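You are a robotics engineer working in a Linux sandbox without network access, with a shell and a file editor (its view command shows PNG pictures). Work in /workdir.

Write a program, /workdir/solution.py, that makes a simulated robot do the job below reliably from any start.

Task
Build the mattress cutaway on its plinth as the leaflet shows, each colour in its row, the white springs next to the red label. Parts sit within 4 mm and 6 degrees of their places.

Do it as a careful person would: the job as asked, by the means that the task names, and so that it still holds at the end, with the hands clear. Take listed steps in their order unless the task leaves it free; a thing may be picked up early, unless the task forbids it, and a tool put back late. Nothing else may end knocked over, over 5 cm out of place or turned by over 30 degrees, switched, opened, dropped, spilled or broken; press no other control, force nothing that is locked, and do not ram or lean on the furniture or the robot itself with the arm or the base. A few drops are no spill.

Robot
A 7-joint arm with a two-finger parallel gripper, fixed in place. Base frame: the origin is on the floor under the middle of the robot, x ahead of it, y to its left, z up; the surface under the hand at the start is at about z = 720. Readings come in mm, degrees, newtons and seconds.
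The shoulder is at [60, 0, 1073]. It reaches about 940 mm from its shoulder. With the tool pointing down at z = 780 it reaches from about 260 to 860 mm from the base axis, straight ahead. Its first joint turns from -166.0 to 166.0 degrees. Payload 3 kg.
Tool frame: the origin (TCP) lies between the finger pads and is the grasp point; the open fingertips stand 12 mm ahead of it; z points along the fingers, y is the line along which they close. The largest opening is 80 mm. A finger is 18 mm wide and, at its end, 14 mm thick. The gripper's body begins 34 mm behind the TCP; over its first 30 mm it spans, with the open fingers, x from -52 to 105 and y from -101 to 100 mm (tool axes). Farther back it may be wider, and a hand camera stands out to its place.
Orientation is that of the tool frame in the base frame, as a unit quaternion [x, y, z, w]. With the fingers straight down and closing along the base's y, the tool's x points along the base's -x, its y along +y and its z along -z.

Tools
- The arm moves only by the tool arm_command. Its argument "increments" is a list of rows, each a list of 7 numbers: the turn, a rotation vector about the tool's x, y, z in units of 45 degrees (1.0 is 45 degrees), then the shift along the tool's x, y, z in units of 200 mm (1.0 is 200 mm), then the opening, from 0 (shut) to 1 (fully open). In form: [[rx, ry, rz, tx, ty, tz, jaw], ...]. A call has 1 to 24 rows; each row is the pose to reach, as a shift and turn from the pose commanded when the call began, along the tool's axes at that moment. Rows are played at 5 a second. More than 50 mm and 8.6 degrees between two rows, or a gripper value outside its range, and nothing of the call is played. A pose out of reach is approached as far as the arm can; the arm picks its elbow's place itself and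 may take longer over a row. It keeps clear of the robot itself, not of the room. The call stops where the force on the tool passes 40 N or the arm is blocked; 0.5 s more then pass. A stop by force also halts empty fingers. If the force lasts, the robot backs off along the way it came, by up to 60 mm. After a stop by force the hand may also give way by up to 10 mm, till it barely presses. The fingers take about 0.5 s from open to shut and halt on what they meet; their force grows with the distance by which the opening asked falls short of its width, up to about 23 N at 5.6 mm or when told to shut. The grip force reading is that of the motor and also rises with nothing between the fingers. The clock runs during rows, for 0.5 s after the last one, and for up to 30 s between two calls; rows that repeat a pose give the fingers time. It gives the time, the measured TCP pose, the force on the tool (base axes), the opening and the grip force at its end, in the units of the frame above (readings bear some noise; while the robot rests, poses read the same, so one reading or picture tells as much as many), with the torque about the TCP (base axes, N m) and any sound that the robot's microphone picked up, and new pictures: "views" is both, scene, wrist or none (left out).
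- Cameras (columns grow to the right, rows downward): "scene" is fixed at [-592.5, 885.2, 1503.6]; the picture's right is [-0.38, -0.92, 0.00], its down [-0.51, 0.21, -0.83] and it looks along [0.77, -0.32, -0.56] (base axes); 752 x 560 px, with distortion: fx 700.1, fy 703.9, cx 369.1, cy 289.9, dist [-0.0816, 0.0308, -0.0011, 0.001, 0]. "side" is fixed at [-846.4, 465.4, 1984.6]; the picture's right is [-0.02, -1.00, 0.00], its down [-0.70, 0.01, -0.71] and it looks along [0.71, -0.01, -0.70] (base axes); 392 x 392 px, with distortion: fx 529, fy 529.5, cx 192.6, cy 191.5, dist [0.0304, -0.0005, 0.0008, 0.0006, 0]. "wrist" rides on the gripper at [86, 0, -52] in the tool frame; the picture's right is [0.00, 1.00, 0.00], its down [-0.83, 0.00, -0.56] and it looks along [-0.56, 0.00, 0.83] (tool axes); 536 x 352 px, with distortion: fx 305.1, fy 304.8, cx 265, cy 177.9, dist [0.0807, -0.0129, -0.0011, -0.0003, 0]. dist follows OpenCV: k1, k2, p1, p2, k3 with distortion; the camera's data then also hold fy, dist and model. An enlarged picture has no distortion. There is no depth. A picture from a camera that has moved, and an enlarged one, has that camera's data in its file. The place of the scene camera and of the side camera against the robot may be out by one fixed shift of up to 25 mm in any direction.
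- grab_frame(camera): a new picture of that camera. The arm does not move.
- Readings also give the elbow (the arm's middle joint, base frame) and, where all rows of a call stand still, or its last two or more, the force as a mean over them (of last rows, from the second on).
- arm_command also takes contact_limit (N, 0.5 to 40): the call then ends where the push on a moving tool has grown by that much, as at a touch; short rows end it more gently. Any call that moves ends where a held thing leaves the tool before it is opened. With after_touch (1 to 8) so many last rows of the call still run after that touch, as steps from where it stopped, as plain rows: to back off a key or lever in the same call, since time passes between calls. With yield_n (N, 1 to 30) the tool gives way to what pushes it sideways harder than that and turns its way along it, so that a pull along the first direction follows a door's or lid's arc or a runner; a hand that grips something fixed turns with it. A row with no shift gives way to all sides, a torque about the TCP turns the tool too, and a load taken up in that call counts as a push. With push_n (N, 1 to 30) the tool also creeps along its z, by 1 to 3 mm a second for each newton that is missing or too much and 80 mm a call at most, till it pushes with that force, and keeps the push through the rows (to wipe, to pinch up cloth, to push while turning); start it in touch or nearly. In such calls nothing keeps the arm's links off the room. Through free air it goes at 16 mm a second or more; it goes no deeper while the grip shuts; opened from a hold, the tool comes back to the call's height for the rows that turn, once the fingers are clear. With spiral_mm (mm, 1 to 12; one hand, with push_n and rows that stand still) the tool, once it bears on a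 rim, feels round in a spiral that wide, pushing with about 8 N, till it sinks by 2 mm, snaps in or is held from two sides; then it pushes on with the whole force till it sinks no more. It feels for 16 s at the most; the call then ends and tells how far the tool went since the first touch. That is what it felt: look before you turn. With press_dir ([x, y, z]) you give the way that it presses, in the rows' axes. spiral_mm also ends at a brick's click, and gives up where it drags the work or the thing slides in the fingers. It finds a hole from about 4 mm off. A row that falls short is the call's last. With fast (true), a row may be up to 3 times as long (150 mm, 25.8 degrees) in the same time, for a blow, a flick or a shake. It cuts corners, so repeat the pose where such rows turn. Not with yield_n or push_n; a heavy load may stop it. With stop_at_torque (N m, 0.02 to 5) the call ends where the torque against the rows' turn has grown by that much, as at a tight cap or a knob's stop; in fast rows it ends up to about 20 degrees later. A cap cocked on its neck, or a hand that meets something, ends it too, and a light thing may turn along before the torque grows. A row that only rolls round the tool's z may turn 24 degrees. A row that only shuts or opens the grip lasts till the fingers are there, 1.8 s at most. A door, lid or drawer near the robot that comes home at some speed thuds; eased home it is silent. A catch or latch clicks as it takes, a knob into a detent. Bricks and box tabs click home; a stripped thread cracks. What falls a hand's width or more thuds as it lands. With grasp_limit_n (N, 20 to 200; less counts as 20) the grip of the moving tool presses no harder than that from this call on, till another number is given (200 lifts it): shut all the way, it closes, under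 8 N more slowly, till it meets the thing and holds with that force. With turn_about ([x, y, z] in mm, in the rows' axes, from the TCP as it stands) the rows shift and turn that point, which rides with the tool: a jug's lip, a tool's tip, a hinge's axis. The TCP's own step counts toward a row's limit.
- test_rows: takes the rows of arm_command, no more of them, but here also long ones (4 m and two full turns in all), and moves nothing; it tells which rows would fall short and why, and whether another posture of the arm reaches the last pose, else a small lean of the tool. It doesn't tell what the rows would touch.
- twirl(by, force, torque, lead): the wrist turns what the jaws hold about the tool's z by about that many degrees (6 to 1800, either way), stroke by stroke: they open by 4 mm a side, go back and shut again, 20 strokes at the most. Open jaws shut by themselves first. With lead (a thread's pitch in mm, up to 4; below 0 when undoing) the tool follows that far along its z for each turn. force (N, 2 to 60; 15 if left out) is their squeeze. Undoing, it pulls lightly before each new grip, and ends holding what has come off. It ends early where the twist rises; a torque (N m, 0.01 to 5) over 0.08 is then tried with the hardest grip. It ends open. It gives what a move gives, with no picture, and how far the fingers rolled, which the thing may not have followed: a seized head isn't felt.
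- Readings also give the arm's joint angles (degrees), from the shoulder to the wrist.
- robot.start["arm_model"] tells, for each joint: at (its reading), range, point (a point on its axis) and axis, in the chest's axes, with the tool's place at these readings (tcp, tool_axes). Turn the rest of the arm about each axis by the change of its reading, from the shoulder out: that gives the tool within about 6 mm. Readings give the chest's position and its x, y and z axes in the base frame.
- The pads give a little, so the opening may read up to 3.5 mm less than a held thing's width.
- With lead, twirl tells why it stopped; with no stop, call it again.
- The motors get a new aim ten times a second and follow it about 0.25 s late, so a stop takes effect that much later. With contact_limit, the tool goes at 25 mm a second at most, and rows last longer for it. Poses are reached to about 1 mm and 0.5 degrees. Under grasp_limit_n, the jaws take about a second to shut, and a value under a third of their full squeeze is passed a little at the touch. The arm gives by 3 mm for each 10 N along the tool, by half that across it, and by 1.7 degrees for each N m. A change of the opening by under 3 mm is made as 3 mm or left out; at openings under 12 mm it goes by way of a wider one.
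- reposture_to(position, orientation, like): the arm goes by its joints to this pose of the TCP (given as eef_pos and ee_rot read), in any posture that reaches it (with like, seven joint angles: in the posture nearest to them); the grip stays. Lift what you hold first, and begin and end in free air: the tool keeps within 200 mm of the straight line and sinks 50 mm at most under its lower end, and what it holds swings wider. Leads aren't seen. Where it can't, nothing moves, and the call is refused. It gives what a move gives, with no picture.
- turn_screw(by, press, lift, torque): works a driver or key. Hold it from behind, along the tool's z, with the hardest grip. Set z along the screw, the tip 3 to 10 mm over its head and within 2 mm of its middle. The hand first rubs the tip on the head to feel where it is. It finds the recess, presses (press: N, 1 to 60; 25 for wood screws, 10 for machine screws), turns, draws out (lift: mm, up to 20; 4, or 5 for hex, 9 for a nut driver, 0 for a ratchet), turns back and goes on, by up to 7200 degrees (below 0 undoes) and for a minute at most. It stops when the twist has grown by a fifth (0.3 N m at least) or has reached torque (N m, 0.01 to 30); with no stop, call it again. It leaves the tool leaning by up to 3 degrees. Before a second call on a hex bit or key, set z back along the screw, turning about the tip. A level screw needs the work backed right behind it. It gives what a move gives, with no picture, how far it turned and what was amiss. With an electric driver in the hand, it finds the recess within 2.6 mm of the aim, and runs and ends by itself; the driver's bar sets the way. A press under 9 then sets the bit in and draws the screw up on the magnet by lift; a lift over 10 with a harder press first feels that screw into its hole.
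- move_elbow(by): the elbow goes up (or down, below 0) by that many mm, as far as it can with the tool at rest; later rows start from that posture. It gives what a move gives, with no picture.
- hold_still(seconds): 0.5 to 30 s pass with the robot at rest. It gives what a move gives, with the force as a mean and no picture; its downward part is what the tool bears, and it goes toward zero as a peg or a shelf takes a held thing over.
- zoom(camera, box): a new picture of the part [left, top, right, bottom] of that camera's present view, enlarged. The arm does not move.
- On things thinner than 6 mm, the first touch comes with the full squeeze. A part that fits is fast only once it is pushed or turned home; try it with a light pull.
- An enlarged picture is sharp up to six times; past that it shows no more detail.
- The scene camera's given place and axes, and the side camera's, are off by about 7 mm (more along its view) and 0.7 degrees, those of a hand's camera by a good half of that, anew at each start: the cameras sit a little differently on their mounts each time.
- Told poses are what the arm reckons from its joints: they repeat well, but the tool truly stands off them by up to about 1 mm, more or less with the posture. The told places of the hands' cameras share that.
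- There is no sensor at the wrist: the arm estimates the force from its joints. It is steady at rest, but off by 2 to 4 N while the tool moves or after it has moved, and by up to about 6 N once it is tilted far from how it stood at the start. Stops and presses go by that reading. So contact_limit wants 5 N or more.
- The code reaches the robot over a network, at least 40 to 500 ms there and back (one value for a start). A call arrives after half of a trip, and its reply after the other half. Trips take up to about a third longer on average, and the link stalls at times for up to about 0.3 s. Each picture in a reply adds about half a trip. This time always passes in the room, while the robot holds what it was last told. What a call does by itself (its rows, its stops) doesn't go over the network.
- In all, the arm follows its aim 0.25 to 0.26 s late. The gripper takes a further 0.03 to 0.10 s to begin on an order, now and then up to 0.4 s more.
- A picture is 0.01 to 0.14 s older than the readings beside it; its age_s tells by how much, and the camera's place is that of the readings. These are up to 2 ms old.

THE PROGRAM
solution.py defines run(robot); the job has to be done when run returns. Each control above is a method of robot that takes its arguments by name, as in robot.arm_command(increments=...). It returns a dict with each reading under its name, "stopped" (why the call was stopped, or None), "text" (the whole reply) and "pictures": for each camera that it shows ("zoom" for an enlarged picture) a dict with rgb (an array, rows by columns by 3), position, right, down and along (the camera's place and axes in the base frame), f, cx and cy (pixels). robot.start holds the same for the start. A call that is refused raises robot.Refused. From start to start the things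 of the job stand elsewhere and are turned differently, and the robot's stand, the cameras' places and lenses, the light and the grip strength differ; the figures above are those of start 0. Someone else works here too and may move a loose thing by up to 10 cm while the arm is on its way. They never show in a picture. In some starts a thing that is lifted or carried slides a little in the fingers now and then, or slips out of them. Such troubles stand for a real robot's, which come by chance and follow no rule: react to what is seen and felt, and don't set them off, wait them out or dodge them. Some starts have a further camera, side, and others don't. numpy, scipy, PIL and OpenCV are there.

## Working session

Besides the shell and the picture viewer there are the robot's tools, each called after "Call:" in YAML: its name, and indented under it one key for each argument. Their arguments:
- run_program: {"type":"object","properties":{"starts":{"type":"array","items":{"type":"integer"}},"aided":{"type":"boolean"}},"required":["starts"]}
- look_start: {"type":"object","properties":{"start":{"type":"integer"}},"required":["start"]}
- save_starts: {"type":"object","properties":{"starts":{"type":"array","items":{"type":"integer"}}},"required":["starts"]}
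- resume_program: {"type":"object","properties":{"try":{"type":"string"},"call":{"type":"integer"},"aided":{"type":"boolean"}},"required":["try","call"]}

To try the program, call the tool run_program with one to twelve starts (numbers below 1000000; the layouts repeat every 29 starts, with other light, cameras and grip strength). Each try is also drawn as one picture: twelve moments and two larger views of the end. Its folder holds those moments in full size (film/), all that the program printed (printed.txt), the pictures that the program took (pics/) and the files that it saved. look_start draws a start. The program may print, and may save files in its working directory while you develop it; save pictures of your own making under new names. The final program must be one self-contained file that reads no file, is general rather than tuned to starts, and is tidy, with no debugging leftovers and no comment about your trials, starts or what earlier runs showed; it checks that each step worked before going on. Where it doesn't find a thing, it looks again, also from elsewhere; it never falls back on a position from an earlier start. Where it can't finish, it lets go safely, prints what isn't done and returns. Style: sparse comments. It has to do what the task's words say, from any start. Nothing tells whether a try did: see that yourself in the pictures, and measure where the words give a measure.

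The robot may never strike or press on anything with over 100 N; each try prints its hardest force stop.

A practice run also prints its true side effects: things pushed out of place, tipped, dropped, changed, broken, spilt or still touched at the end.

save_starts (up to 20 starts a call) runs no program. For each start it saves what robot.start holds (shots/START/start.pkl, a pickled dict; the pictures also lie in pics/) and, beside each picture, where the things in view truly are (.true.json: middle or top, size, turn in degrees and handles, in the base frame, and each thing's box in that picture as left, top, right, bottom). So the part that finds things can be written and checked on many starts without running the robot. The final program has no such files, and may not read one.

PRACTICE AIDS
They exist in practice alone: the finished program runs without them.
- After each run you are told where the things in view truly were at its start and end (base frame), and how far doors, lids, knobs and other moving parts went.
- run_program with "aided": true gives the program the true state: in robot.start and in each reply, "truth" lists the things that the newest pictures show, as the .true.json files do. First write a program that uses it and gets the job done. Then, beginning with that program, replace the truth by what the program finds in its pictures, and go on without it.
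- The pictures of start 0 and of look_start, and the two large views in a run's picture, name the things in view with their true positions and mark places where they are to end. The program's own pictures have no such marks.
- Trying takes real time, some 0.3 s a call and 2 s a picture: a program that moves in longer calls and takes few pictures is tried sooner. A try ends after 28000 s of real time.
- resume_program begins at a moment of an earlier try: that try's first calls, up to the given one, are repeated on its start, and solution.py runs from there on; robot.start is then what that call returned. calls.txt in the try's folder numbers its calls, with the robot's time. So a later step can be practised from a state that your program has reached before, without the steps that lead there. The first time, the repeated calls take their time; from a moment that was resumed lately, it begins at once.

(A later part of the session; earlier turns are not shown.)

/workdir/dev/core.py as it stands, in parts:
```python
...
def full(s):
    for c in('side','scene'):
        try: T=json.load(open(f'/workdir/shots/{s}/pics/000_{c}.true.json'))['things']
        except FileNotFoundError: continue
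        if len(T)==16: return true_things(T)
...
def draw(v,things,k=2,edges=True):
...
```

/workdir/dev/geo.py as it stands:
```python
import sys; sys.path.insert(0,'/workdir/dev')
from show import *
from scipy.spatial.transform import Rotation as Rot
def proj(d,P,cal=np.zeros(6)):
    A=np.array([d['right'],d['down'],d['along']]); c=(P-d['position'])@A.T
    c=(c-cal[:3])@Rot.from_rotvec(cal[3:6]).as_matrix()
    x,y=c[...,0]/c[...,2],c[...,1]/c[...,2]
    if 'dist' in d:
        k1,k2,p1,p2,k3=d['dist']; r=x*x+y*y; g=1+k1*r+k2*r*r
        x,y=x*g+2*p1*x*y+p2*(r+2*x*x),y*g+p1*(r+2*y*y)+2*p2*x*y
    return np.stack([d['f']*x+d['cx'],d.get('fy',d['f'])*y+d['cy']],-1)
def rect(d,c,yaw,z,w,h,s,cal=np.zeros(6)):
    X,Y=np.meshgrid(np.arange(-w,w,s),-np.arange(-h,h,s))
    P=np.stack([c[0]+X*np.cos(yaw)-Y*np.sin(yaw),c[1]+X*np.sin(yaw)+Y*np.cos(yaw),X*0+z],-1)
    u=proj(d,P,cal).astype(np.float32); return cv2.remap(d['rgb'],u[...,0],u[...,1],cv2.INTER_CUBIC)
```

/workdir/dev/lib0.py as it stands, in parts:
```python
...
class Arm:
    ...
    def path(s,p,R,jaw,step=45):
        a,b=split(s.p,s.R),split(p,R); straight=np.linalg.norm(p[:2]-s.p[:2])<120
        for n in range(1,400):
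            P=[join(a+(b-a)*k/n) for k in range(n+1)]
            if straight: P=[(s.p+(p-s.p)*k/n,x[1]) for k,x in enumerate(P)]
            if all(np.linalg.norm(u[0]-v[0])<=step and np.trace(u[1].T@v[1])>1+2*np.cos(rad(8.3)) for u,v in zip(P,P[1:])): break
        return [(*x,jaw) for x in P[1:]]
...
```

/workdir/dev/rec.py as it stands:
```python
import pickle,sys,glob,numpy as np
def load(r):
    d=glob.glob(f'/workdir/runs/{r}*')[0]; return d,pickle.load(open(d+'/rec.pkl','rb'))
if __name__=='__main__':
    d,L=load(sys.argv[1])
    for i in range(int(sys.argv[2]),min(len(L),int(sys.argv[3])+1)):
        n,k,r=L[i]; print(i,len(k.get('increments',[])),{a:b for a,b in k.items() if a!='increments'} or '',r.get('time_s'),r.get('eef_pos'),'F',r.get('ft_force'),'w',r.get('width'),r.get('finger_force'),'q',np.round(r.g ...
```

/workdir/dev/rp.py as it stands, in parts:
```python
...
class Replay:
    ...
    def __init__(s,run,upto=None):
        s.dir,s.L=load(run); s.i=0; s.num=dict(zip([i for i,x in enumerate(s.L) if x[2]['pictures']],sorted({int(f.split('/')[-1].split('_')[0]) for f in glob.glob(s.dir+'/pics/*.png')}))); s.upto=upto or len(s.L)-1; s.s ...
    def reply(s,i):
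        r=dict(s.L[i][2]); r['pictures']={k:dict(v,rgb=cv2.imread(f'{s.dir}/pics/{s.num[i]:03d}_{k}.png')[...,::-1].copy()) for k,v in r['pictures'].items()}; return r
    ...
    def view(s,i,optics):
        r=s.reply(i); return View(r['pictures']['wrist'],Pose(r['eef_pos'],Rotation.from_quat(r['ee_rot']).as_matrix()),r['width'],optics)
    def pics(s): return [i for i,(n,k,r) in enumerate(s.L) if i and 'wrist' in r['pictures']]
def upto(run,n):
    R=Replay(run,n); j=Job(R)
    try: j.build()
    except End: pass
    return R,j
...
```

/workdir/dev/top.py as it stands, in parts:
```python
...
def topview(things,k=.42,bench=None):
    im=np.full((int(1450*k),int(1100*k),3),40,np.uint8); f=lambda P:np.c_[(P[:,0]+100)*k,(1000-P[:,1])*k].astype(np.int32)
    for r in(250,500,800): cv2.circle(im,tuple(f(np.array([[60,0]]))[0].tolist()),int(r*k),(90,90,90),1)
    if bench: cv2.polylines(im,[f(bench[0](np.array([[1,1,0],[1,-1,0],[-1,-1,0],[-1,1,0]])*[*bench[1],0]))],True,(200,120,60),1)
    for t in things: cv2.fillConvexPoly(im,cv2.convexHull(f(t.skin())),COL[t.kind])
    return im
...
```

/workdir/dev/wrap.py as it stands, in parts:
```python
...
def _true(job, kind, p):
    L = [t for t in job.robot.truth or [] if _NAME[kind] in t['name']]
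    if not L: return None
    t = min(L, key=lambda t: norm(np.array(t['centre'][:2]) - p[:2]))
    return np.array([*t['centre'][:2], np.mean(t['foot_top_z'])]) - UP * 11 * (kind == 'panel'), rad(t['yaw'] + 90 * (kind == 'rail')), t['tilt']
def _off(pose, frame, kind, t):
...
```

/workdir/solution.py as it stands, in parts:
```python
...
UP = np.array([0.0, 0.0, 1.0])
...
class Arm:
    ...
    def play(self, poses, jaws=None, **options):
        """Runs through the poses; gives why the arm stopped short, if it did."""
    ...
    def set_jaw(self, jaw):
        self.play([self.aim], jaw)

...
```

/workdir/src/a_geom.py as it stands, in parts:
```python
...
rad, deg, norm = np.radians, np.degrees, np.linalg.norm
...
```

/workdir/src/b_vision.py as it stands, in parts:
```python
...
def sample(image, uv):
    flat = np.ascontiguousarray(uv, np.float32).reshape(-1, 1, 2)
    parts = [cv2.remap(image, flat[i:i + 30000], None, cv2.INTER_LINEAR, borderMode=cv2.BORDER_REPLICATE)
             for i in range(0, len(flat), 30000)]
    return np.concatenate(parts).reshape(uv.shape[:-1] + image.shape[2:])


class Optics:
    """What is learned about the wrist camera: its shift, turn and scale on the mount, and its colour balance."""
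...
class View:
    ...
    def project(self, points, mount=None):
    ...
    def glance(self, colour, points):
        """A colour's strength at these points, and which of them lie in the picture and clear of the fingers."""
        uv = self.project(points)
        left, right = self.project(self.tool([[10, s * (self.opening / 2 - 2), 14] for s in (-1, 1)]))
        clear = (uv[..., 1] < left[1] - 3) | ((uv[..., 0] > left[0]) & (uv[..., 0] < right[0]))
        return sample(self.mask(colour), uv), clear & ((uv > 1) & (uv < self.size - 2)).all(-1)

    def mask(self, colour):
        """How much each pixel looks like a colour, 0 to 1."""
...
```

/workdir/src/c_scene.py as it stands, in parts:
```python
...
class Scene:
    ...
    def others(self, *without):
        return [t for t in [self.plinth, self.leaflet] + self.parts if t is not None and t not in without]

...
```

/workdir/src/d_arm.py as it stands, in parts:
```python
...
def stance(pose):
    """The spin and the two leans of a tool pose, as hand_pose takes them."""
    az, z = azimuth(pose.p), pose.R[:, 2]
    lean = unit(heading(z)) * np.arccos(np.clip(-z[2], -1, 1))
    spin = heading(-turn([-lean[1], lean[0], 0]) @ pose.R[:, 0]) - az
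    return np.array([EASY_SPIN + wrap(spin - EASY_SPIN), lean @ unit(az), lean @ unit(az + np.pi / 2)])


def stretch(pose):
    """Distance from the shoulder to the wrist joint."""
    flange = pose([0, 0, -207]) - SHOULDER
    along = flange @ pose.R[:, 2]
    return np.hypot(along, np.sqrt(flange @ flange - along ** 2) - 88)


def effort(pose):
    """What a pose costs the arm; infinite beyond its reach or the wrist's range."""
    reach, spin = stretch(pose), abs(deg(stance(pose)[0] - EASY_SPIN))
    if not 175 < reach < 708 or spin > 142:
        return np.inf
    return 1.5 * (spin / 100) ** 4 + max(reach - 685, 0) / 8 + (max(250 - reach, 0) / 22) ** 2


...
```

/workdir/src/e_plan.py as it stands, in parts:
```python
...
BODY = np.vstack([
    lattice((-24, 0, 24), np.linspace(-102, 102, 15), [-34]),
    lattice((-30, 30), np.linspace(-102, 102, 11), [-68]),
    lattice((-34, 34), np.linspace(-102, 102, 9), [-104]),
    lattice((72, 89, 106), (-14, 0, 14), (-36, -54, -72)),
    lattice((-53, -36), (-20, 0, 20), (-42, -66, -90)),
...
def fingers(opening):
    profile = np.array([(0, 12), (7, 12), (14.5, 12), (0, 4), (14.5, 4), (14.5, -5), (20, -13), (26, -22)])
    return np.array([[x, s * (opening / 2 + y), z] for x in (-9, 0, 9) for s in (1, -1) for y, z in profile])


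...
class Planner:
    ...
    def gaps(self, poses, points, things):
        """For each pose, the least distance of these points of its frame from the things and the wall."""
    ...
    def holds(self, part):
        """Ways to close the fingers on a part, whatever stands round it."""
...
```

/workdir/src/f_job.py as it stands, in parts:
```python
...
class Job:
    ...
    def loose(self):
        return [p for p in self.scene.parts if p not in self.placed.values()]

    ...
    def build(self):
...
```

```bash
cd /workdir; python3 dev/rec.py 014_start1 76 98 | cut -c1-220; python3 - <<'E'
import sys; sys.path.insert(0,'dev')
from rec import load
d,L=load('014_start1')
print(L[82][2]['text'])
print(L[82][1])
E
cat dev/top.py; ls runs/014_start1 runs/014_start1/film
```

```text
76 1 {'views': 'wrist'} 191.3 [390.7, 481.8, 987.6] F [1.4, 0.6, -1.0] w 79.9 0.1 q [34, 20, 33, 109, -42, 72, -50] 
77 8  194.7 [314.3, 333.2, 898.5] F [-0.1, 1.2, 2.6] w 79.9 0.2 q [29, 3, 33, 144, -40, 52, -40] 
78 1 {'views': 'wrist'} 195.5 [314.3, 333.4, 898.4] F [-0.1, 1.2, 2.5] w 79.9 0.0 q [29, 3, 33, 144, -40, 52, -40] 
79 6  197.7 [316.2, 323.7, 764.7] F [-0.5, -0.3, 1.1] w 70.1 0.0 q [24, 23, 23, 146, -58, 22, -38] 
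80 2  198.7 [316.1, 325.2, 764.9] F [-0.2, 0.2, 0.4] w 70.1 0.1 q [24, 23, 23, 145, -58, 22, -38] 
81 6 {'contact_limit': 6.0} 200.6 [316.6, 325.2, 739.6] F [-1.2, 0.1, 1.0] w 70.1 0.1 q [26, 28, 19, 143, -64, 21, -33] 
82 1  201.7 [316.4, 325.3, 740.5] F [-1.6, -0.6, 3.1] w 33.1 9.7 q [26, 28, 19, 143, -64, 21, -33] stopped in row 1: the held thing left the tool; the commanded pose is 
83 1  202.5 [316.4, 325.3, 740.6] F [-1.4, 0.0, 0.9] w 69.8 0.0 q [26, 28, 19, 143, -64, 21, -33] 
84 6  204.3 [316.9, 325.2, 780.4] F [-0.6, 0.1, -0.6] w 69.8 0.2 q [22, 20, 25, 147, -54, 23, -42] 
85 12  208.4 [316.8, 334.1, 898.9] F [0.1, 2.0, -0.6] w 79.7 0.1 q [17, 4, 45, 143, -40, 55, -38] 
86 1 {'views': 'wrist'} 209.2 [316.7, 333.9, 898.8] F [0.0, 1.8, -0.5] w 79.7 0.1 q [17, 4, 45, 143, -40, 55, -38] 
87 8  211.8 [298.6, 340.7, 763.4] F [1.3, -2.5, -0.6] w 69.8 0.1 q [11, 27, 33, 146, -55, 18, -43] 
88 5 {'contact_limit': 6.0} 213.4 [298.8, 340.2, 740.1] F [0.2, -0.9, -0.8] w 69.8 0.1 q [16, 31, 28, 144, -61, 16, -38] 
89 1  214.6 [298.7, 340.3, 740.5] F [0.4, -0.7, -0.3] w 38.4 0.5 q [16, 31, 28, 144, -61, 16, -39] stopped in row 1: the held thing left the tool; the commanded pose is 
90 1  215.4 [298.7, 340.3, 740.5] F [0.6, -0.6, -0.5] w 70.3 0.0 q [16, 31, 28, 144, -61, 16, -39] 
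91 6  217.2 [298.9, 340.5, 780.3] F [1.7, -1.1, -0.7] w 70.3 0.1 q [8, 24, 37, 148, -50, 19, -47] 
92 14  222.3 [314.8, 332.6, 899.7] F [-1.5, 1.0, 1.6] w 79.9 0.1 q [17, 3, 45, 144, -41, 53, -40] 
93 1 {'views': 'wrist'} 223.2 [314.7, 332.6, 899.6] F [-0.8, 0.6, 0.5] w 79.9 0.1 q [17, 3, 45, 144, -41, 53, -40] 
94 6  225.3 [317.8, 323.8, 766.4] F [-2.0, 0.6, -0.1] w 70.1 0.0 q [18, 26, 33, 143, -69, 36, -26] 
95 6 {'contact_limit': 6.0} 227.2 [317.3, 323.5, 739.9] F [-0.5, 0.4, -1.4] w 70.1 0.0 q [20, 31, 30, 141, -74, 36, -22] 
96 1  228.3 [317.1, 323.6, 740.3] F [-0.1, 1.3, 1.2] w 38.9 2.6 q [20, 31, 30, 141, -74, 36, -22] stopped in row 1: the held thing left the tool; the commanded pose is 
97 1  229.1 [317.1, 323.5, 740.4] F [-1.7, 1.8, -0.1] w 70.1 0.0 q [20, 31, 30, 141, -73, 36, -22] 
98 6  230.9 [317.1, 323.7, 780.3] F [0.9, 0.2, 0.3] w 70.1 0.0 q [17, 23, 34, 144, -65, 36, -29] 
time_s: 201.7
eef_pos: [316.4, 325.3, 740.5]
ee_rot: [0.932, -0.351, 0.081, 0.032]
ft_force: [-1.6, -0.6, 3.1]
mean force: [-1.38, -0.12, 1.52]
moment: [-0.09, -0.13, 0.07]
width: 33.1
finger_force: 9.7
joint angles: [26.4, 28.0, 19.3, 142.9, -63.8, 21.2, -33.1]
elbow: [242.0, 120.9, 1315.9]
joints allow a turn about the tool's z of: [250.0, -180.0]
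chest position: [-0.0, 0.0, 1073.0]
chest axes: [[1.0, 0.0, 0.0], [0.0, 1.0, 0.0], [0.0, 0.0, 1.0]]
stopped in row 1: the held thing left the tool; the commanded pose is now the measured one
{'increments': [[0.0, 0.0, 0.0, 0.0, 0.0, 0.0, 0.5]]}
from core import *
COL=dict(plinth=(60,100,160),white=(240,240,240),blue=(220,120,60),green=(60,180,60),rail=(0,220,230),pink=(170,140,240),cream=(170,230,240),teal=(170,180,0),panel=(200,200,200),leaflet=(120,120,120))
def topview(things,k=.42,bench=None):
    im=np.full((int(1450*k),int(1100*k),3),40,np.uint8); f=lambda P:np.c_[(P[:,0]+100)*k,(1000-P[:,1])*k].astype(np.int32)
    for r in(250,500,800): cv2.circle(im,tuple(f(np.array([[60,0]]))[0].tolist()),int(r*k),(90,90,90),1)
    if bench: cv2.polylines(im,[f(bench[0](np.array([[1,1,0],[1,-1,0],[-1,-1,0],[-1,1,0]])*[*bench[1],0]))],True,(200,120,60),1)
    for t in things: cv2.fillConvexPoly(im,cv2.convexHull(f(t.skin())),COL[t.kind])
    return im
if __name__=='__main__':
    sheet([topview(full(int(s))) for s in sys.argv[1:]],3,'a.png')
runs/014_start1:
calls.txt
dev.txt
film
film.png
pics
printed.txt
rec.pkl
solution.py

runs/014_start1/film:
00_0s.png
01_24s.png
02_65s.png
03_99s.png
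04_127s.png
05_169s.png
06_212s.png
07_266s.png
08_331s.png
09_395s.png
10_493s.png
11_575s.png
```

```bash
cd /workdir/dev; cat > t9.py <<'E'
from rp import *
R=Replay('014_start1'); o=Optics()
ims=[cv2.resize(R.reply(i)['pictures']['wrist']['rgb'][...,::-1],None,fx=1.3,fy=1.3) for i in (78,86,93)]
for i in (78,86,93,101):
    try: print(i,[ (t['name'],t['centre'],t['yaw'],t['foot_top_z']) for t in R.L[i][2]['truth'] if 'teal' in t['name'] or 'plinth' in t['name']])
    except Exception as e: print(i,e)
sheet(ims,2,'a.png')
E
python3 t9.py; cat show.py
```

```text
78 [('sample plinth', [425.0, 448.0, 736.0], 140.0, [720.0, 752.0])]
86 [('sample plinth', [425.0, 448.0, 736.0], 140.0, [720.0, 752.0])]
93 [('sample plinth', [425.0, 448.0, 736.0], 140.0, [720.0, 752.0])]
101 [('sample plinth', [425.0, 448.0, 736.0], 140.0, [720.0, 752.0])]
import pickle,cv2,numpy as np,sys
def grid(ims,n,path,scale=1):
    ims=[cv2.resize(i,None,fx=scale,fy=scale,interpolation=cv2.INTER_CUBIC) if scale!=1 else i for i in ims]
    h=max(i.shape[0] for i in ims); w=max(i.shape[1] for i in ims)
    ims=[cv2.copyMakeBorder(i,0,h-i.shape[0],0,w-i.shape[1],0) for i in ims]
    while len(ims)%n: ims.append(np.zeros_like(ims[0]))
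    cv2.imwrite(path,np.vstack([np.hstack(ims[i:i+n]) for i in range(0,len(ims),n)]))
def log(r): return pickle.load(open(f'/workdir/runs/{r}/log.pkl','rb'))
```

View /workdir/dev/a.png

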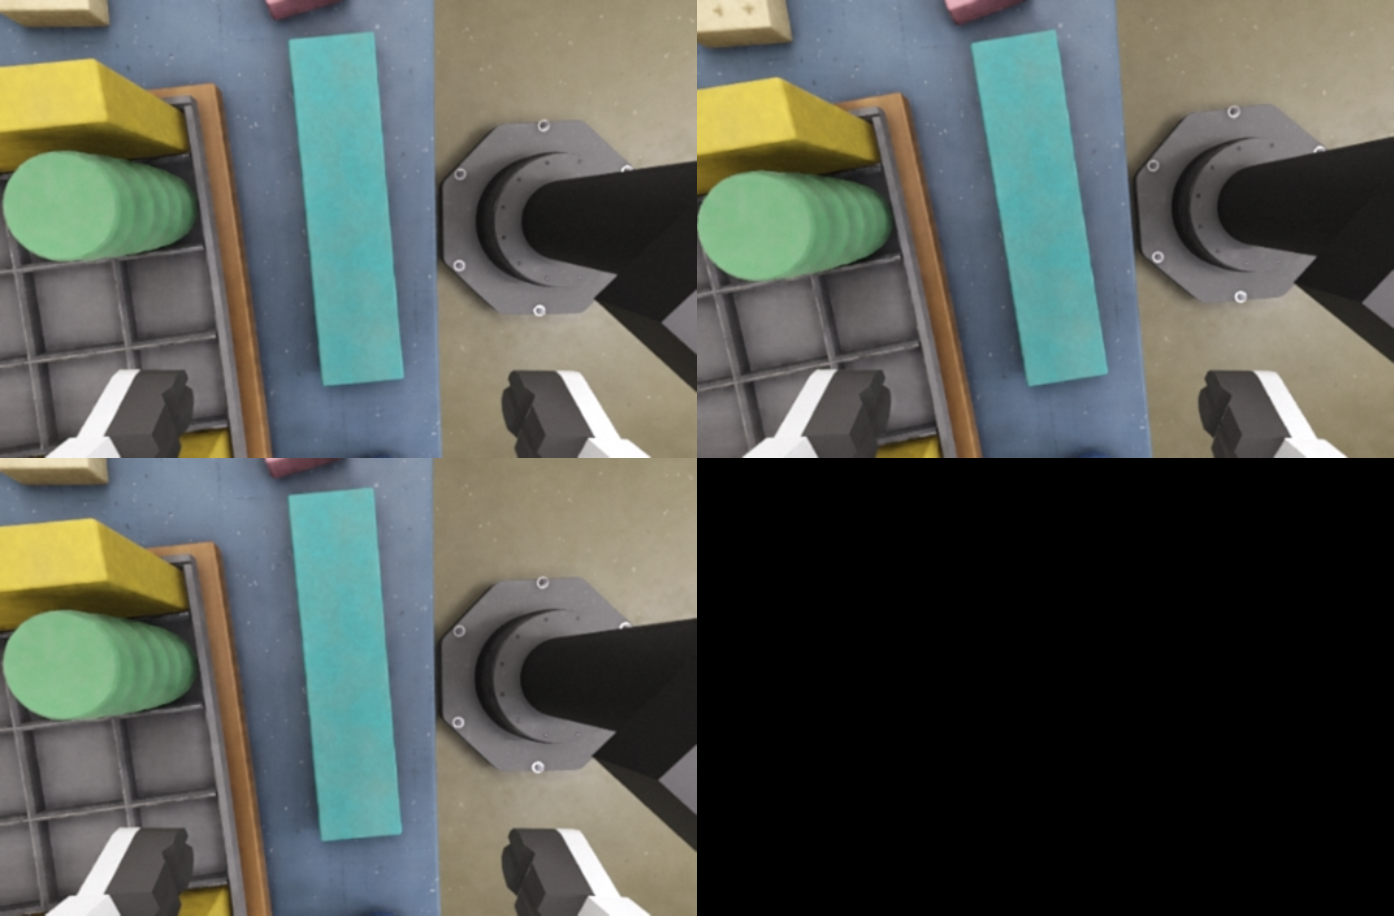

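```bash
cd /workdir; python3 dev/rec.py 014_start13 243 247 | cut -c1-150;  python3 dev/rec.py 014_start32 221 224 | cut -c1-150; grep -h -B1 -A2 "left the tool" runs/013_*/dev.txt runs/012_*/dev.txt | cut -c1-170 | head -30; sed -n 78,86p runs/014_start1/calls.txt | cut -c1-200
cat src/[a-y]_*.py > solution.py; cat >> solution.py <<'E'

def run(robot):
    arm = Arm(robot); arm.jaw = 70
    def say(t): print(t, arm.reply['time_s'], np.round(arm.pose.p,1), arm.width, arm.reply['finger_force'], arm.reply['ft_force'], (arm.reply['stopped'] or '')[18:44])
    say('s')
    for j in (56, 52, 48, 44, 40, 36, 32):
        arm.play([arm.aim], j, views='wrist'); say(j)
    arm.set_jaw(70); say('open')
    arm.play([arm.aim]*6, np.linspace(58, 40, 6)); say('ramp')
    arm.set_jaw(70); say('open')
    arm.set_jaw(40); say('jump')
    arm.set_jaw(40); say('again')
    arm.play([arm.aim + UP*10, arm.aim + UP*20], views='wrist'); say('lift')
E
```

```text
243 2  527.5 [525.5, 4.3, 763.0] F [-1.0, -0.3, 1.5] w 57.0 0.1 q [-82, 82, 73, 134, -96, 72, -82] 
244 5 {'contact_limit': 6.0} 529.1 [525.5, 4.6, 739.6] F [-0.9, -1.1, 1.1] w 57.0 0.1 q [-80, 83, 70, 133, -98, 71, -81] 
245 1  530.2 [525.5, 4.7, 739.8] F [-0.9, -0.9, 1.6] w 41.2 3.5 q [-81, 83, 70, 133, -98, 71, -81] 
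246 24  535.6 [407.7, 324.8, 881.1] F [0.2, -1.1, -0.3] w 40.6 1.9 q [-42, 69, 87, 136, -77, 73, 46] 
247 5  537.3 [393.0, 365.2, 881.6] F [-0.7, -0.2, 1.2] w 40.8 1.8 q [-35, 68, 86, 132, -76, 73, 61] 
221 8  509.6 [505.0, 20.2, 764.1] F [-2.5, -0.9, -1.2] w 69.9 0.0 q [-137, -29, 148, 142, 50, 20, -138] 
222 5 {'contact_limit': 6.0} 511.1 [504.6, 19.9, 740.3] F [-1.1, -0.6, -1.3] w 69.9 0.1 q [-133, -36, 146, 138, 62, 22, -147] 
223 1  512.0 [504.6, 19.9, 740.8] F [-1.6, -0.3, 0.7] w 40.8 3.0 q [-133, -36, 146, 138, 62, 22, -147] 
224 24  517.4 [455.3, 288.1, 888.4] F [-1.2, -0.3, -1.7] w 40.8 2.4 q [-75, -28, 108, 136, 59, 52, -39] 
survey c23 parts 15 mount [-0.6 -4.5 -1.1 -0.2  0.1 -0.2  0.7] plinth [-0.7  1.   8. ] y-0.5 t0 bench [486.7 302.1]
  STOP call 28 stopped in row 1: the held thing left the tool; the commanded pose is now the measured one
pick c28 t78 teal err [1.5 0.5 0. ] y0.4 t0 w 34.3 6.7 st [93.  0.  0.] str 347
  TROUBLE c28 no free place on the bench
--
pick c179 t396 teal err [-0.6  0.2  0. ] y0.5 t0 w 34.5 7.0 st [115.   0.  -0.] str 340
  STOP call 180 stopped in row 4: the held thing left the tool; the commanded pose is now the measured one
  TROUBLE c180 stopped in row 4: the held thing left the tool; the commanded pose is now the measured one
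Traceback (most recent call last):
  File "solution.py", line 1117, in run
--
    raise Trouble(stopped)
<run_path>.Trouble: stopped in row 4: the held thing left the tool; the commanded pose is now the measured one

--
pick c121 t284 green err [0.3 0.7 0. ] y0.0 t0 w 45.5 25.3 st [-4. 10. -1.] str 685
  STOP call 122 stopped in row 5: the held thing left the tool; the commanded pose is now the measured one
  TROUBLE c122 stopped in row 5: the held thing left the tool; the commanded pose is now the measured one
Traceback (most recent call last):
  File "solution.py", line 1117, in run
--
    raise Trouble(stopped)
<run_path>.Trouble: stopped in row 5: the held thing left the tool; the commanded pose is now the measured one

--
  put c203 white  gap [-0.9] tip [-0. -4.] seen True [ 1.2 -0.2] TRUE [ 0.7 -0.5  0. ] y0.0 t0
  STOP call 210 stopped in row 1: the held thing left the tool; the commanded pose is now the measured one
  TROUBLE c211 the fingers did not close on the teal part
  STOP call 216 stopped in row 1: the held thing left the tool; the commanded pose is now the measured one
  TROUBLE c217 the fingers did not close on the teal part
78 195.5 s arm_command
79 197.7 s arm_command
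80 198.7 s arm_command
81 200.6 s arm_command
82 201.7 s arm_command
83 202.5 s arm_command
84 204.3 s arm_command
85 208.4 s arm_command
86 209.2 s arm_command
```

Call:
resume_program:
  try: "014_start1"
  call: 81
  aided: true

```text
start 1: the program ran to its end; ended at 216 s after 13 calls; force stops 0; side effects: cutaway strip2 is still touched; picture: runs/015_start1/film.png
truly, at the start (base frame, mm): sample plinth middle [425.0, 448.0, 736.0], turned 140.0 degrees; pocket spring middle [159.0, 641.0, 762.0], turned 161.0 degrees; pocket spring middle [42.0, 611.0, 762.0], turned 17.0 degrees; pocket spring middle [307.0, 627.0, 762.0], turned 111.0 degrees; pocket spring middle [202.0, 416.0, 762.0], turned -157.0 degrees; pocket spring middle [187.0, 804.0, 762.0], turned -157.0 degrees; pocket spring middle [234.0, 528.0, 762.0], turned -87.0 degrees; pocket spring middle [236.0, 684.0, 762.0], turned -1.0 degrees; pocket spring middle [115.0, 532.0, 762.0], turned -58.0 degrees; pocket spring middle [92.0, 692.0, 762.0], turned 120.0 degrees; foam edge rail middle [749.0, 89.0, 762.0], turned -97.0 degrees; foam edge rail middle [916.0, 237.0, 762.0], turned -180.0 degrees; foam strip middle [543.0, 163.0, 731.0], turned -31.0 degrees; foam strip middle [630.0, 259.0, 731.0], turned -44.0 degrees; foam strip middle [346.0, 298.0, 731.0], turned 139.0 degrees; quilted top panel middle [760.0, 383.0, 738.0], turned -7.0 degrees
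truly, at the end (base frame, mm): sample plinth middle [425.0, 448.0, 736.0], turned 140.0 degrees; pocket spring middle [159.0, 641.0, 762.0], turned 161.0 degrees; pocket spring middle [42.0, 611.0, 762.0], turned 17.0 degrees; pocket spring middle [307.0, 627.0, 762.0], turned 111.0 degrees; pocket spring middle [202.0, 416.0, 762.0], turned -157.0 degrees; pocket spring middle [187.0, 804.0, 762.0], turned -157.0 degrees; pocket spring middle [234.0, 528.0, 762.0], turned -87.0 degrees; pocket spring middle [431.0, 372.0, 784.0], turned 7.0 degrees; pocket spring middle [115.0, 532.0, 762.0], turned -58.0 degrees; pocket spring middle [92.0, 692.0, 762.0], turned 120.0 degrees; foam edge rail middle [499.0, 388.0, 784.0], turned -39.0 degrees; foam edge rail middle [351.0, 510.0, 784.0], turned 141.0 degrees; foam strip middle [543.0, 163.0, 731.0], turned -31.0 degrees; foam strip middle [630.0, 259.0, 731.0], turned -44.0 degrees; foam strip middle [348.0, 296.0, 751.0], turned 139.0 degrees; quilted top panel middle [760.0, 383.0, 738.0], turned -7.0 degrees
s 200.6 [316.5 325.2 739.7] 70.1 0.0 [-1.2, 0.1, 1.0] 
56 201.6 [316.4 325.1 739.8] 55.9 0.0 [-1.3, 0.1, 1.0] 
52 203.0 [316.4 325.1 739.7] 52.1 0.0 [-1.4, -0.1, 1.0] 
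48 203.9 [316.3 325.1 740. ] 45.6 2.2 [-1.5, -0.1, 1.6] the held thing left the to
44 205.2 [316.4 324.9 740.2] 41.8 2.7 [-1.6, -0.2, 2.0] the held thing left the to
40 206.3 [316.4 324.9 740.5] 39.6 2.7 [-1.4, 0.0, 1.7] the held thing left the to
36 207.5 [316.5 325.  741. ] 35.3 5.5 [-1.4, 0.1, 1.4] the held thing left the to
32 208.4 [316.4 325.  741.1] 32.6 7.3 [-1.1, 0.0, 1.1] 
open 209.5 [316.4 325.  741.1] 70.1 0.1 [-1.1, 0.2, 0.7] 
ramp 212.2 [316.3 324.9 741.4] 39.1 3.4 [-1.3, -0.4, 3.7] the held thing left the to
open 213.2 [316.3 324.9 741.3] 70.1 0.0 [-1.1, 0.2, 0.8] 
jump 214.4 [316.  324.8 741.7] 39.6 0.0 [-1.1, -0.2, 0.2] the held thing left the to
again 215.2 [316.  324.8 741.6] 40.6 2.6 [-0.6, 0.8, -0.6] 
lift 216.2 [316.5 323.8 761.2] 40.6 3.0 [0.8, 1.3, -0.6]
```

```bash
cd /workdir/dev; cat > t9.py <<'E'
from rp import *
from top import topview
R,j=upto('014_start32',246)
s=j.scene
for p in j.loose(): print(p.kind,p.pose.p,deg(p.pose.yaw))
print([ (t.kind,t.pose.p,deg(t.pose.yaw)) for t in full(32) if t.kind=='panel'])
print(s.bench.p,deg(s.bench.yaw),s.bench_half, s.leaflet.pose.p, deg(s.leaflet.pose.yaw))
p=[p for p in j.loose() if p.kind=='panel'][0]
H=list(j.plan.holds(p)); print(len(H))
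for g in H: print(g.width, np.round(deg(stance(g.tool))), round(stretch(g.tool)), round(effort(g.tool),1), j.plan.gaps([g.tool],fingers(g.width+6),s.others(p)), j.plan.gaps([g.tool],BODY,s.others(p)))
cv2.imwrite('a.png',np.hstack([topview(s.others(),bench=(s.bench,s.bench_half)),topview(full(32))]))
E
python3 t9.py
```

```text
Looking again: no room to grasp the panel part
panel [632.85 780.52 727.5 ] -1.1824379128324418
[('panel', array([694. , -51. , 727.5]), np.float64(-108.0))]
[553. 259. 720.] -90.0 [486. 300.] [652.24 309.27 721.  ] -89.68536148919155
44
6 [-55.   0.   0.] 888 inf [20.] [20.]
6 [-55.  -6.   8.] 908 inf [20.] [20.]
6 [-55.   6.  -8.] 870 inf [20.] [20.]
6 [-55. -11.  16.] 931 inf [20.] [20.]
6 [-55.  11. -16.] 855 inf [20.] [20.]
6 [-55. -17.  25.] 955 inf [20.] [20.]
6 [-55.  17. -25.] 843 inf [20.] [16.35]
6 [-55. -23.  33.] 979 inf [20.] [-4.89]
6 [-55.  23. -33.] 835 inf [20.] [-21.12]
6 [-55. -27.  38.] 997 inf [20.] [-22.87]
6 [-55.  27. -38.] 831 inf [20.] [-45.94]
32 [35.  0.  0.] 888 inf [20.] [20.]
32 [35. -8. -6.] 917 inf [20.] [20.]
32 [35.  8.  6.] 862 inf [20.] [20.]
32 [ 35. -16. -11.] 948 inf [20.] [20.]
32 [35. 16. 11.] 840 inf [20.] [20.]
32 [ 35. -25. -17.] 981 inf [20.] [20.]
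32 [35. 25. 17.] 823 inf [20.] [16.35]
32 [ 35. -33. -23.] 1013 inf [20.] [20.]
32 [35. 33. 23.] 811 inf [20.] [-21.12]
32 [ 35. -38. -27.] 1036 inf [20.] [20.]
32 [35. 38. 27.] 806 inf [20.] [-45.94]
6 [125.   0.   0.] 888 inf [20.] [20.]
6 [125.   6.  -8.] 870 inf [20.] [20.]
6 [125.  -6.   8.] 908 inf [20.] [20.]
6 [125.  11. -16.] 855 inf [20.] [20.]
6 [125. -11.  16.] 931 inf [20.] [20.]
6 [125.  17. -25.] 843 inf [20.] [20.]
6 [125. -17.  25.] 955 inf [20.] [16.35]
6 [125.  23. -33.] 835 inf [20.] [20.]
6 [125. -23.  33.] 979 inf [20.] [-21.12]
6 [125.  27. -38.] 831 inf [20.] [20.]
6 [125. -27.  38.] 997 inf [20.] [-45.94]
32 [215.   0.   0.] 888 inf [20.] [20.]
32 [215.   8.   6.] 862 inf [20.] [20.]
32 [215.  -8.  -6.] 917 inf [20.] [20.]
32 [215.  16.  11.] 840 inf [20.] [20.]
32 [215. -16. -11.] 948 inf [20.] [20.]
32 [215.  25.  17.] 823 inf [20.] [20.]
32 [215. -25. -17.] 981 inf [20.] [16.35]
32 [215.  33.  23.] 811 inf [20.] [20.]
32 [215. -33. -23.] 1013 inf [20.] [-21.12]
32 [215.  38.  27.] 806 inf [20.] [20.]
32 [215. -38. -27.] 1036 inf [20.] [-45.94]
```

View /workdir/dev/a.png

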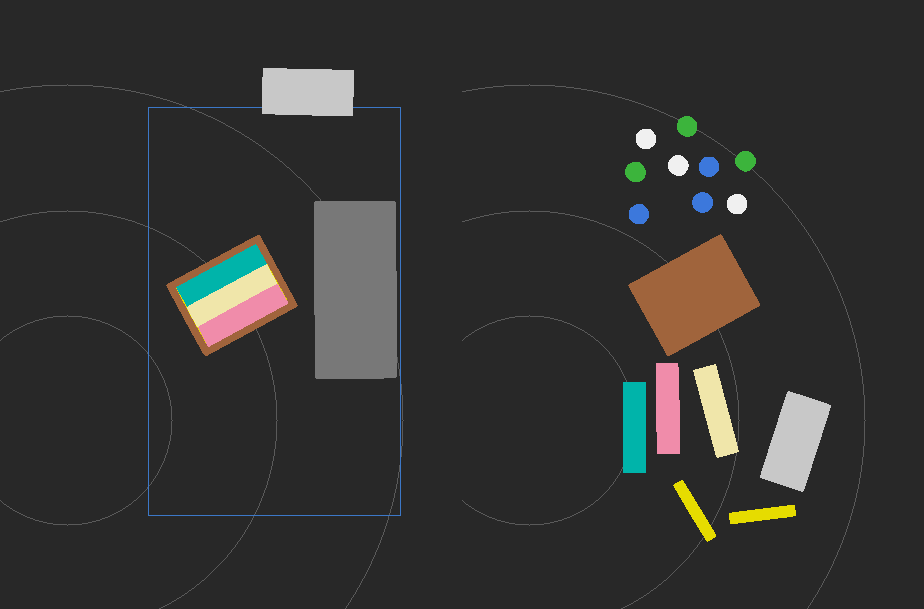

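```bash
cd /workdir/dev; cat > t9.py <<'E'
from rp import *
from top import topview
f=Scene.find_parts; cand=Scene.candidates
state={}
def g(self,views,unseen=()):
    f(self,views,unseen); p=[tuple(np.round(p.pose.p/20)) for p in self.parts if p.kind=='panel']
    if p!=state.get('p'): print('call',R.i,'panel',[q.pose.p for q in self.parts if q.kind=='panel'], len(views)); state['p']=p; state.setdefault('v',[]).append((views,[q for q in self.parts if q.kind=='panel']))
def c(self,kind,*a,**k):
    r=cand(self,kind,*a,**k)
    if kind=='panel' and r: print('  cands',R.i,[(round(m,2),t.pose.p[:2]) for m,t in r])
    return r
Scene.find_parts=g; Scene.candidates=c
R=Replay('014_start32',246); j=Job(R)
try: j.build()
except End: pass
views,ps=state['v'][-1]
sheet([draw(v,ps,1) for v in views],3,'a.png')
E
python3 t9.py
```

```text
  cands 13 [(np.float64(1.08), array([637.45, 782.38])), (np.float64(1.24), array([692.12, -54.  ])), (np.float64(0.86), array([690.03, 781.61]))]
call 13 panel [array([692.12, -54.  , 727.5 ])] 6
  cands 29 [(np.float64(1.1), array([632.85, 780.52])), (np.float64(0.87), array([682.85, 779.48])), (np.float64(0.91), array([578.72, 836.06]))]
call 29 panel [array([632.85, 780.52, 727.5 ])] 6
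  cands 31 [(np.float64(1.24), array([693.32, -51.04])), (np.float64(1.21), array([693.31, -51.04]))]
Looking again: no room to grasp the panel part
```

View /workdir/dev/a.png

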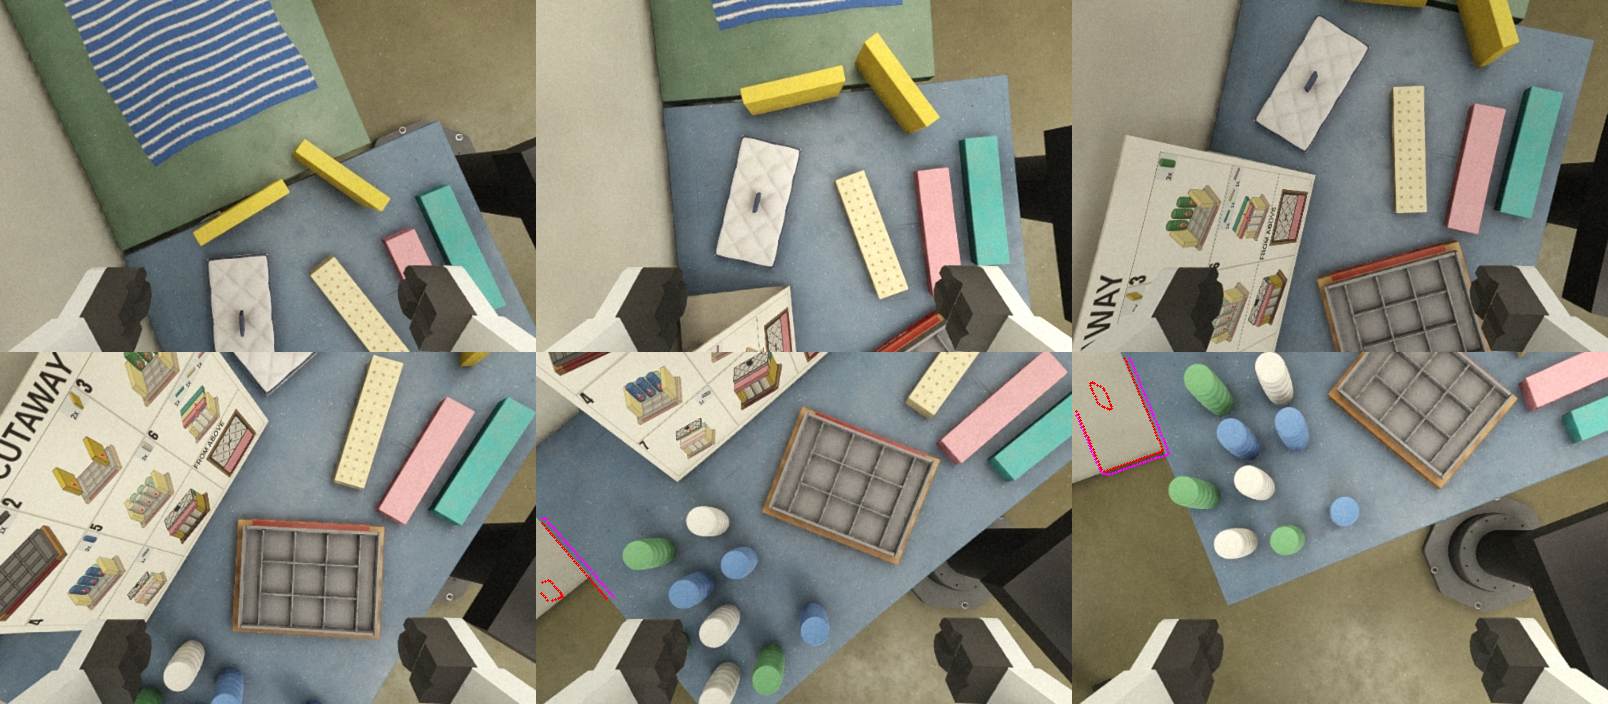

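```bash
cd /workdir/dev; cat > t9.py <<'E'
from rp import *
R,j=upto('014_start32',31)
o=j.arm.optics; print(o.gain,o.table_lightness)
V=[R.view(i,o) for i in R.pics()[:6]]
T=full(32); pan=[t for t in T if t.kind=='panel'][0]
for v in V[:3]:
    P=pan.pose([[x,y,7] for x in(-80,-40,40,80) for y in(-30,30)]); print(sample(v.lab,v.project(P)).mean(0), v.glance('white',P)[0])
for t in T[1:4]:
    P=t.pose([[x,y,42] for x in(-8,8) for y in(-8,8)]); print('white spring',sample(V[5].lab,V[5].project(P)).mean(0))
t=[t for t in T if t.kind=='cream'][0]; P=t.pose([[x,y,11] for x in(-80,-40,40,80) for y in(-10,10)]); print('cream',sample(V[1].lab,V[1].project(P)).mean(0))
sheet([np.uint8(255*v.mask('white'))[...,None].repeat(3,2) for v in (V[1],V[2],V[5])],3,'a.png')
E
python3 t9.py; cat col.py | head -60
```

```text
[0.93 1.   1.16] 52.73728813559322
[77.83  0.07 -8.03] [0.77 0.92 0.83 0.98 0.65 1.   0.85 0.78]
[87.03 -0.51 -7.21] [0.85 0.83 0.95 0.78 1.   1.   1.   1.  ]
[76.4  -0.1  -8.34] [0.84 0.73 0.7  0.9  0.76 0.81 0.97 0.66]
white spring [93.48 -0.55 -0.2 ]
white spring [93.46 -0.61 -0.22]
white spring [93.41 -0.87 -0.31]
cream [92.84 -3.34  8.09]
import sys; sys.path.insert(0,'/workdir/dev')
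from geo import *
import json,collections,glob
K=['plinth']+['white']*3+['blue']*3+['green']*3+['rail']*2+['pink','cream','teal','panel']
def full(s):
    for c in('side','scene'):
        try: T=json.load(open(f'/workdir/shots/{s%29}/pics/000_{c}.true.json'))['things']
        except FileNotFoundError: continue
        if len(T)==16: return T
def labels(d,T):
    lab=np.zeros(d['rgb'].shape[:2],np.uint8); items=[]
    for i,(k,t) in enumerate(zip(K,T)):
        y=np.radians(t['yaw']); sx,sy,sz=t['size']
        if k=='panel': sz=13
        if k in('white','blue','green'): a=np.linspace(0,6.28,20); o=np.c_[np.cos(a),np.sin(a)]*22
        else: o=np.array([[1,1],[1,-1],[-1,1],[-1,-1]])*[sx/2,sy/2]@np.array([[np.cos(y),np.sin(y)],[-np.sin(y),np.cos(y)]])
        P=np.array([np.r_[q+t['centre'][:2],z] for q in o for z in(720,720+sz)])
        if ((P-d['position'])@d['along']).min()<60: continue
        d2={k:v for k,v in d.items()}; u=proj(d2,P)
        if np.abs(u).max()>1200: continue
        items.append((sz,-np.linalg.norm(P.mean(0)-d['position']),i+1,u))
    for _,_,i,u in sorted(items,key=lambda x:x[:2]): cv2.fillConvexPoly(lab,cv2.convexHull(u.astype(np.int32)),i)
    lab[262:]=99
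    return lab
def tablecol(d,lab):
    rgb=cv2.GaussianBlur(d['rgb'],(5,5),0).astype(float)[:262]; m=(cv2.dilate(lab,np.ones((13,13)))==0)[:262]
    px=rgb[m]+1; k=np.log(px[:,2]/px[:,0]); sel=px[k>np.percentile(k,90)-0.12]
    return np.median(sel,0)
if __name__=='__main__':
  S=collections.defaultdict(list); img=np.zeros((900,1600,3),np.uint8)+30
  for s in range(72):
    T=full(s)
    if T is None: continue
    D=[pickle.load(open(f'/workdir/shots/{s}/start.pkl','rb'))['pictures']['wrist']]
    try: D+=log(f'005_start{s}')
    except FileNotFoundError: pass
    for d in D:
        lab=labels(d,T); tc=tablecol(d,lab); g=np.array([100,118,142.])/tc; g/=g[1]
        if len(D)>1 and s in(0,10) or (d is D[0] and s in(24,26,28,9,6)): print(s,tc,np.round(g,2),np.percentile(d['rgb'],99,axis=(0,1)))
        rgb=np.minimum(cv2.GaussianBlur(d['rgb'],(3,3),0)*g,255)
        L=cv2.cvtColor(rgb.astype(np.float32)/255,cv2.COLOR_RGB2Lab)
        for i in range(17):
            m=cv2.erode((lab==i).astype(np.uint8),np.ones((11,11)))>0
            if m.sum()>50:
                px=L[m]; S[K[i-1] if i else 'bg'].append(px[np.random.randint(len(px),size=60 if i else 200)])
  C=dict(bg=(110,110,110),plinth=(0,90,160),white=(255,255,255),blue=(255,100,0),green=(0,200,0),rail=(0,220,255),pink=(180,100,255),cream=(150,220,220),teal=(200,220,0),panel=(255,180,200))
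  for k in C:
    v=np.vstack(S[k])
    for l,a,b in v:
        if k=='bg' or 1:
            cv2.circle(img,(int(330+a*7),int(600-b*8)),0 if k=='bg' else 1,C[k],-1); cv2.circle(img,(int(720+l*4),int(600-b*8)),0,C[k],-1); cv2.circle(img,(int(1170+l*4),int(450-a*8)),0,C[k],-1)
    print(k,[ (lo,np.round(np.median(v[(v[:,0]>=lo)&(v[:,0]<lo+15)],0)[1:]).astype(int).tolist(),int(100*((v[:,0]>=lo)&(v[:,0]<lo+15)).mean())) for lo in range(11,100,15) if ((v[:,0]>=lo)&(v[:,0]<lo+15)).mean()>.01])
  cv2.line(img,(330,0),(330,900),(80,80,80)); cv2.line(img,(0,600),(1130,600),(80,80,80)); cv2.line(img,(1170,450),(1600,450),(80,80,80))
  cv2.imwrite('/workdir/dev/a.png',img)
```

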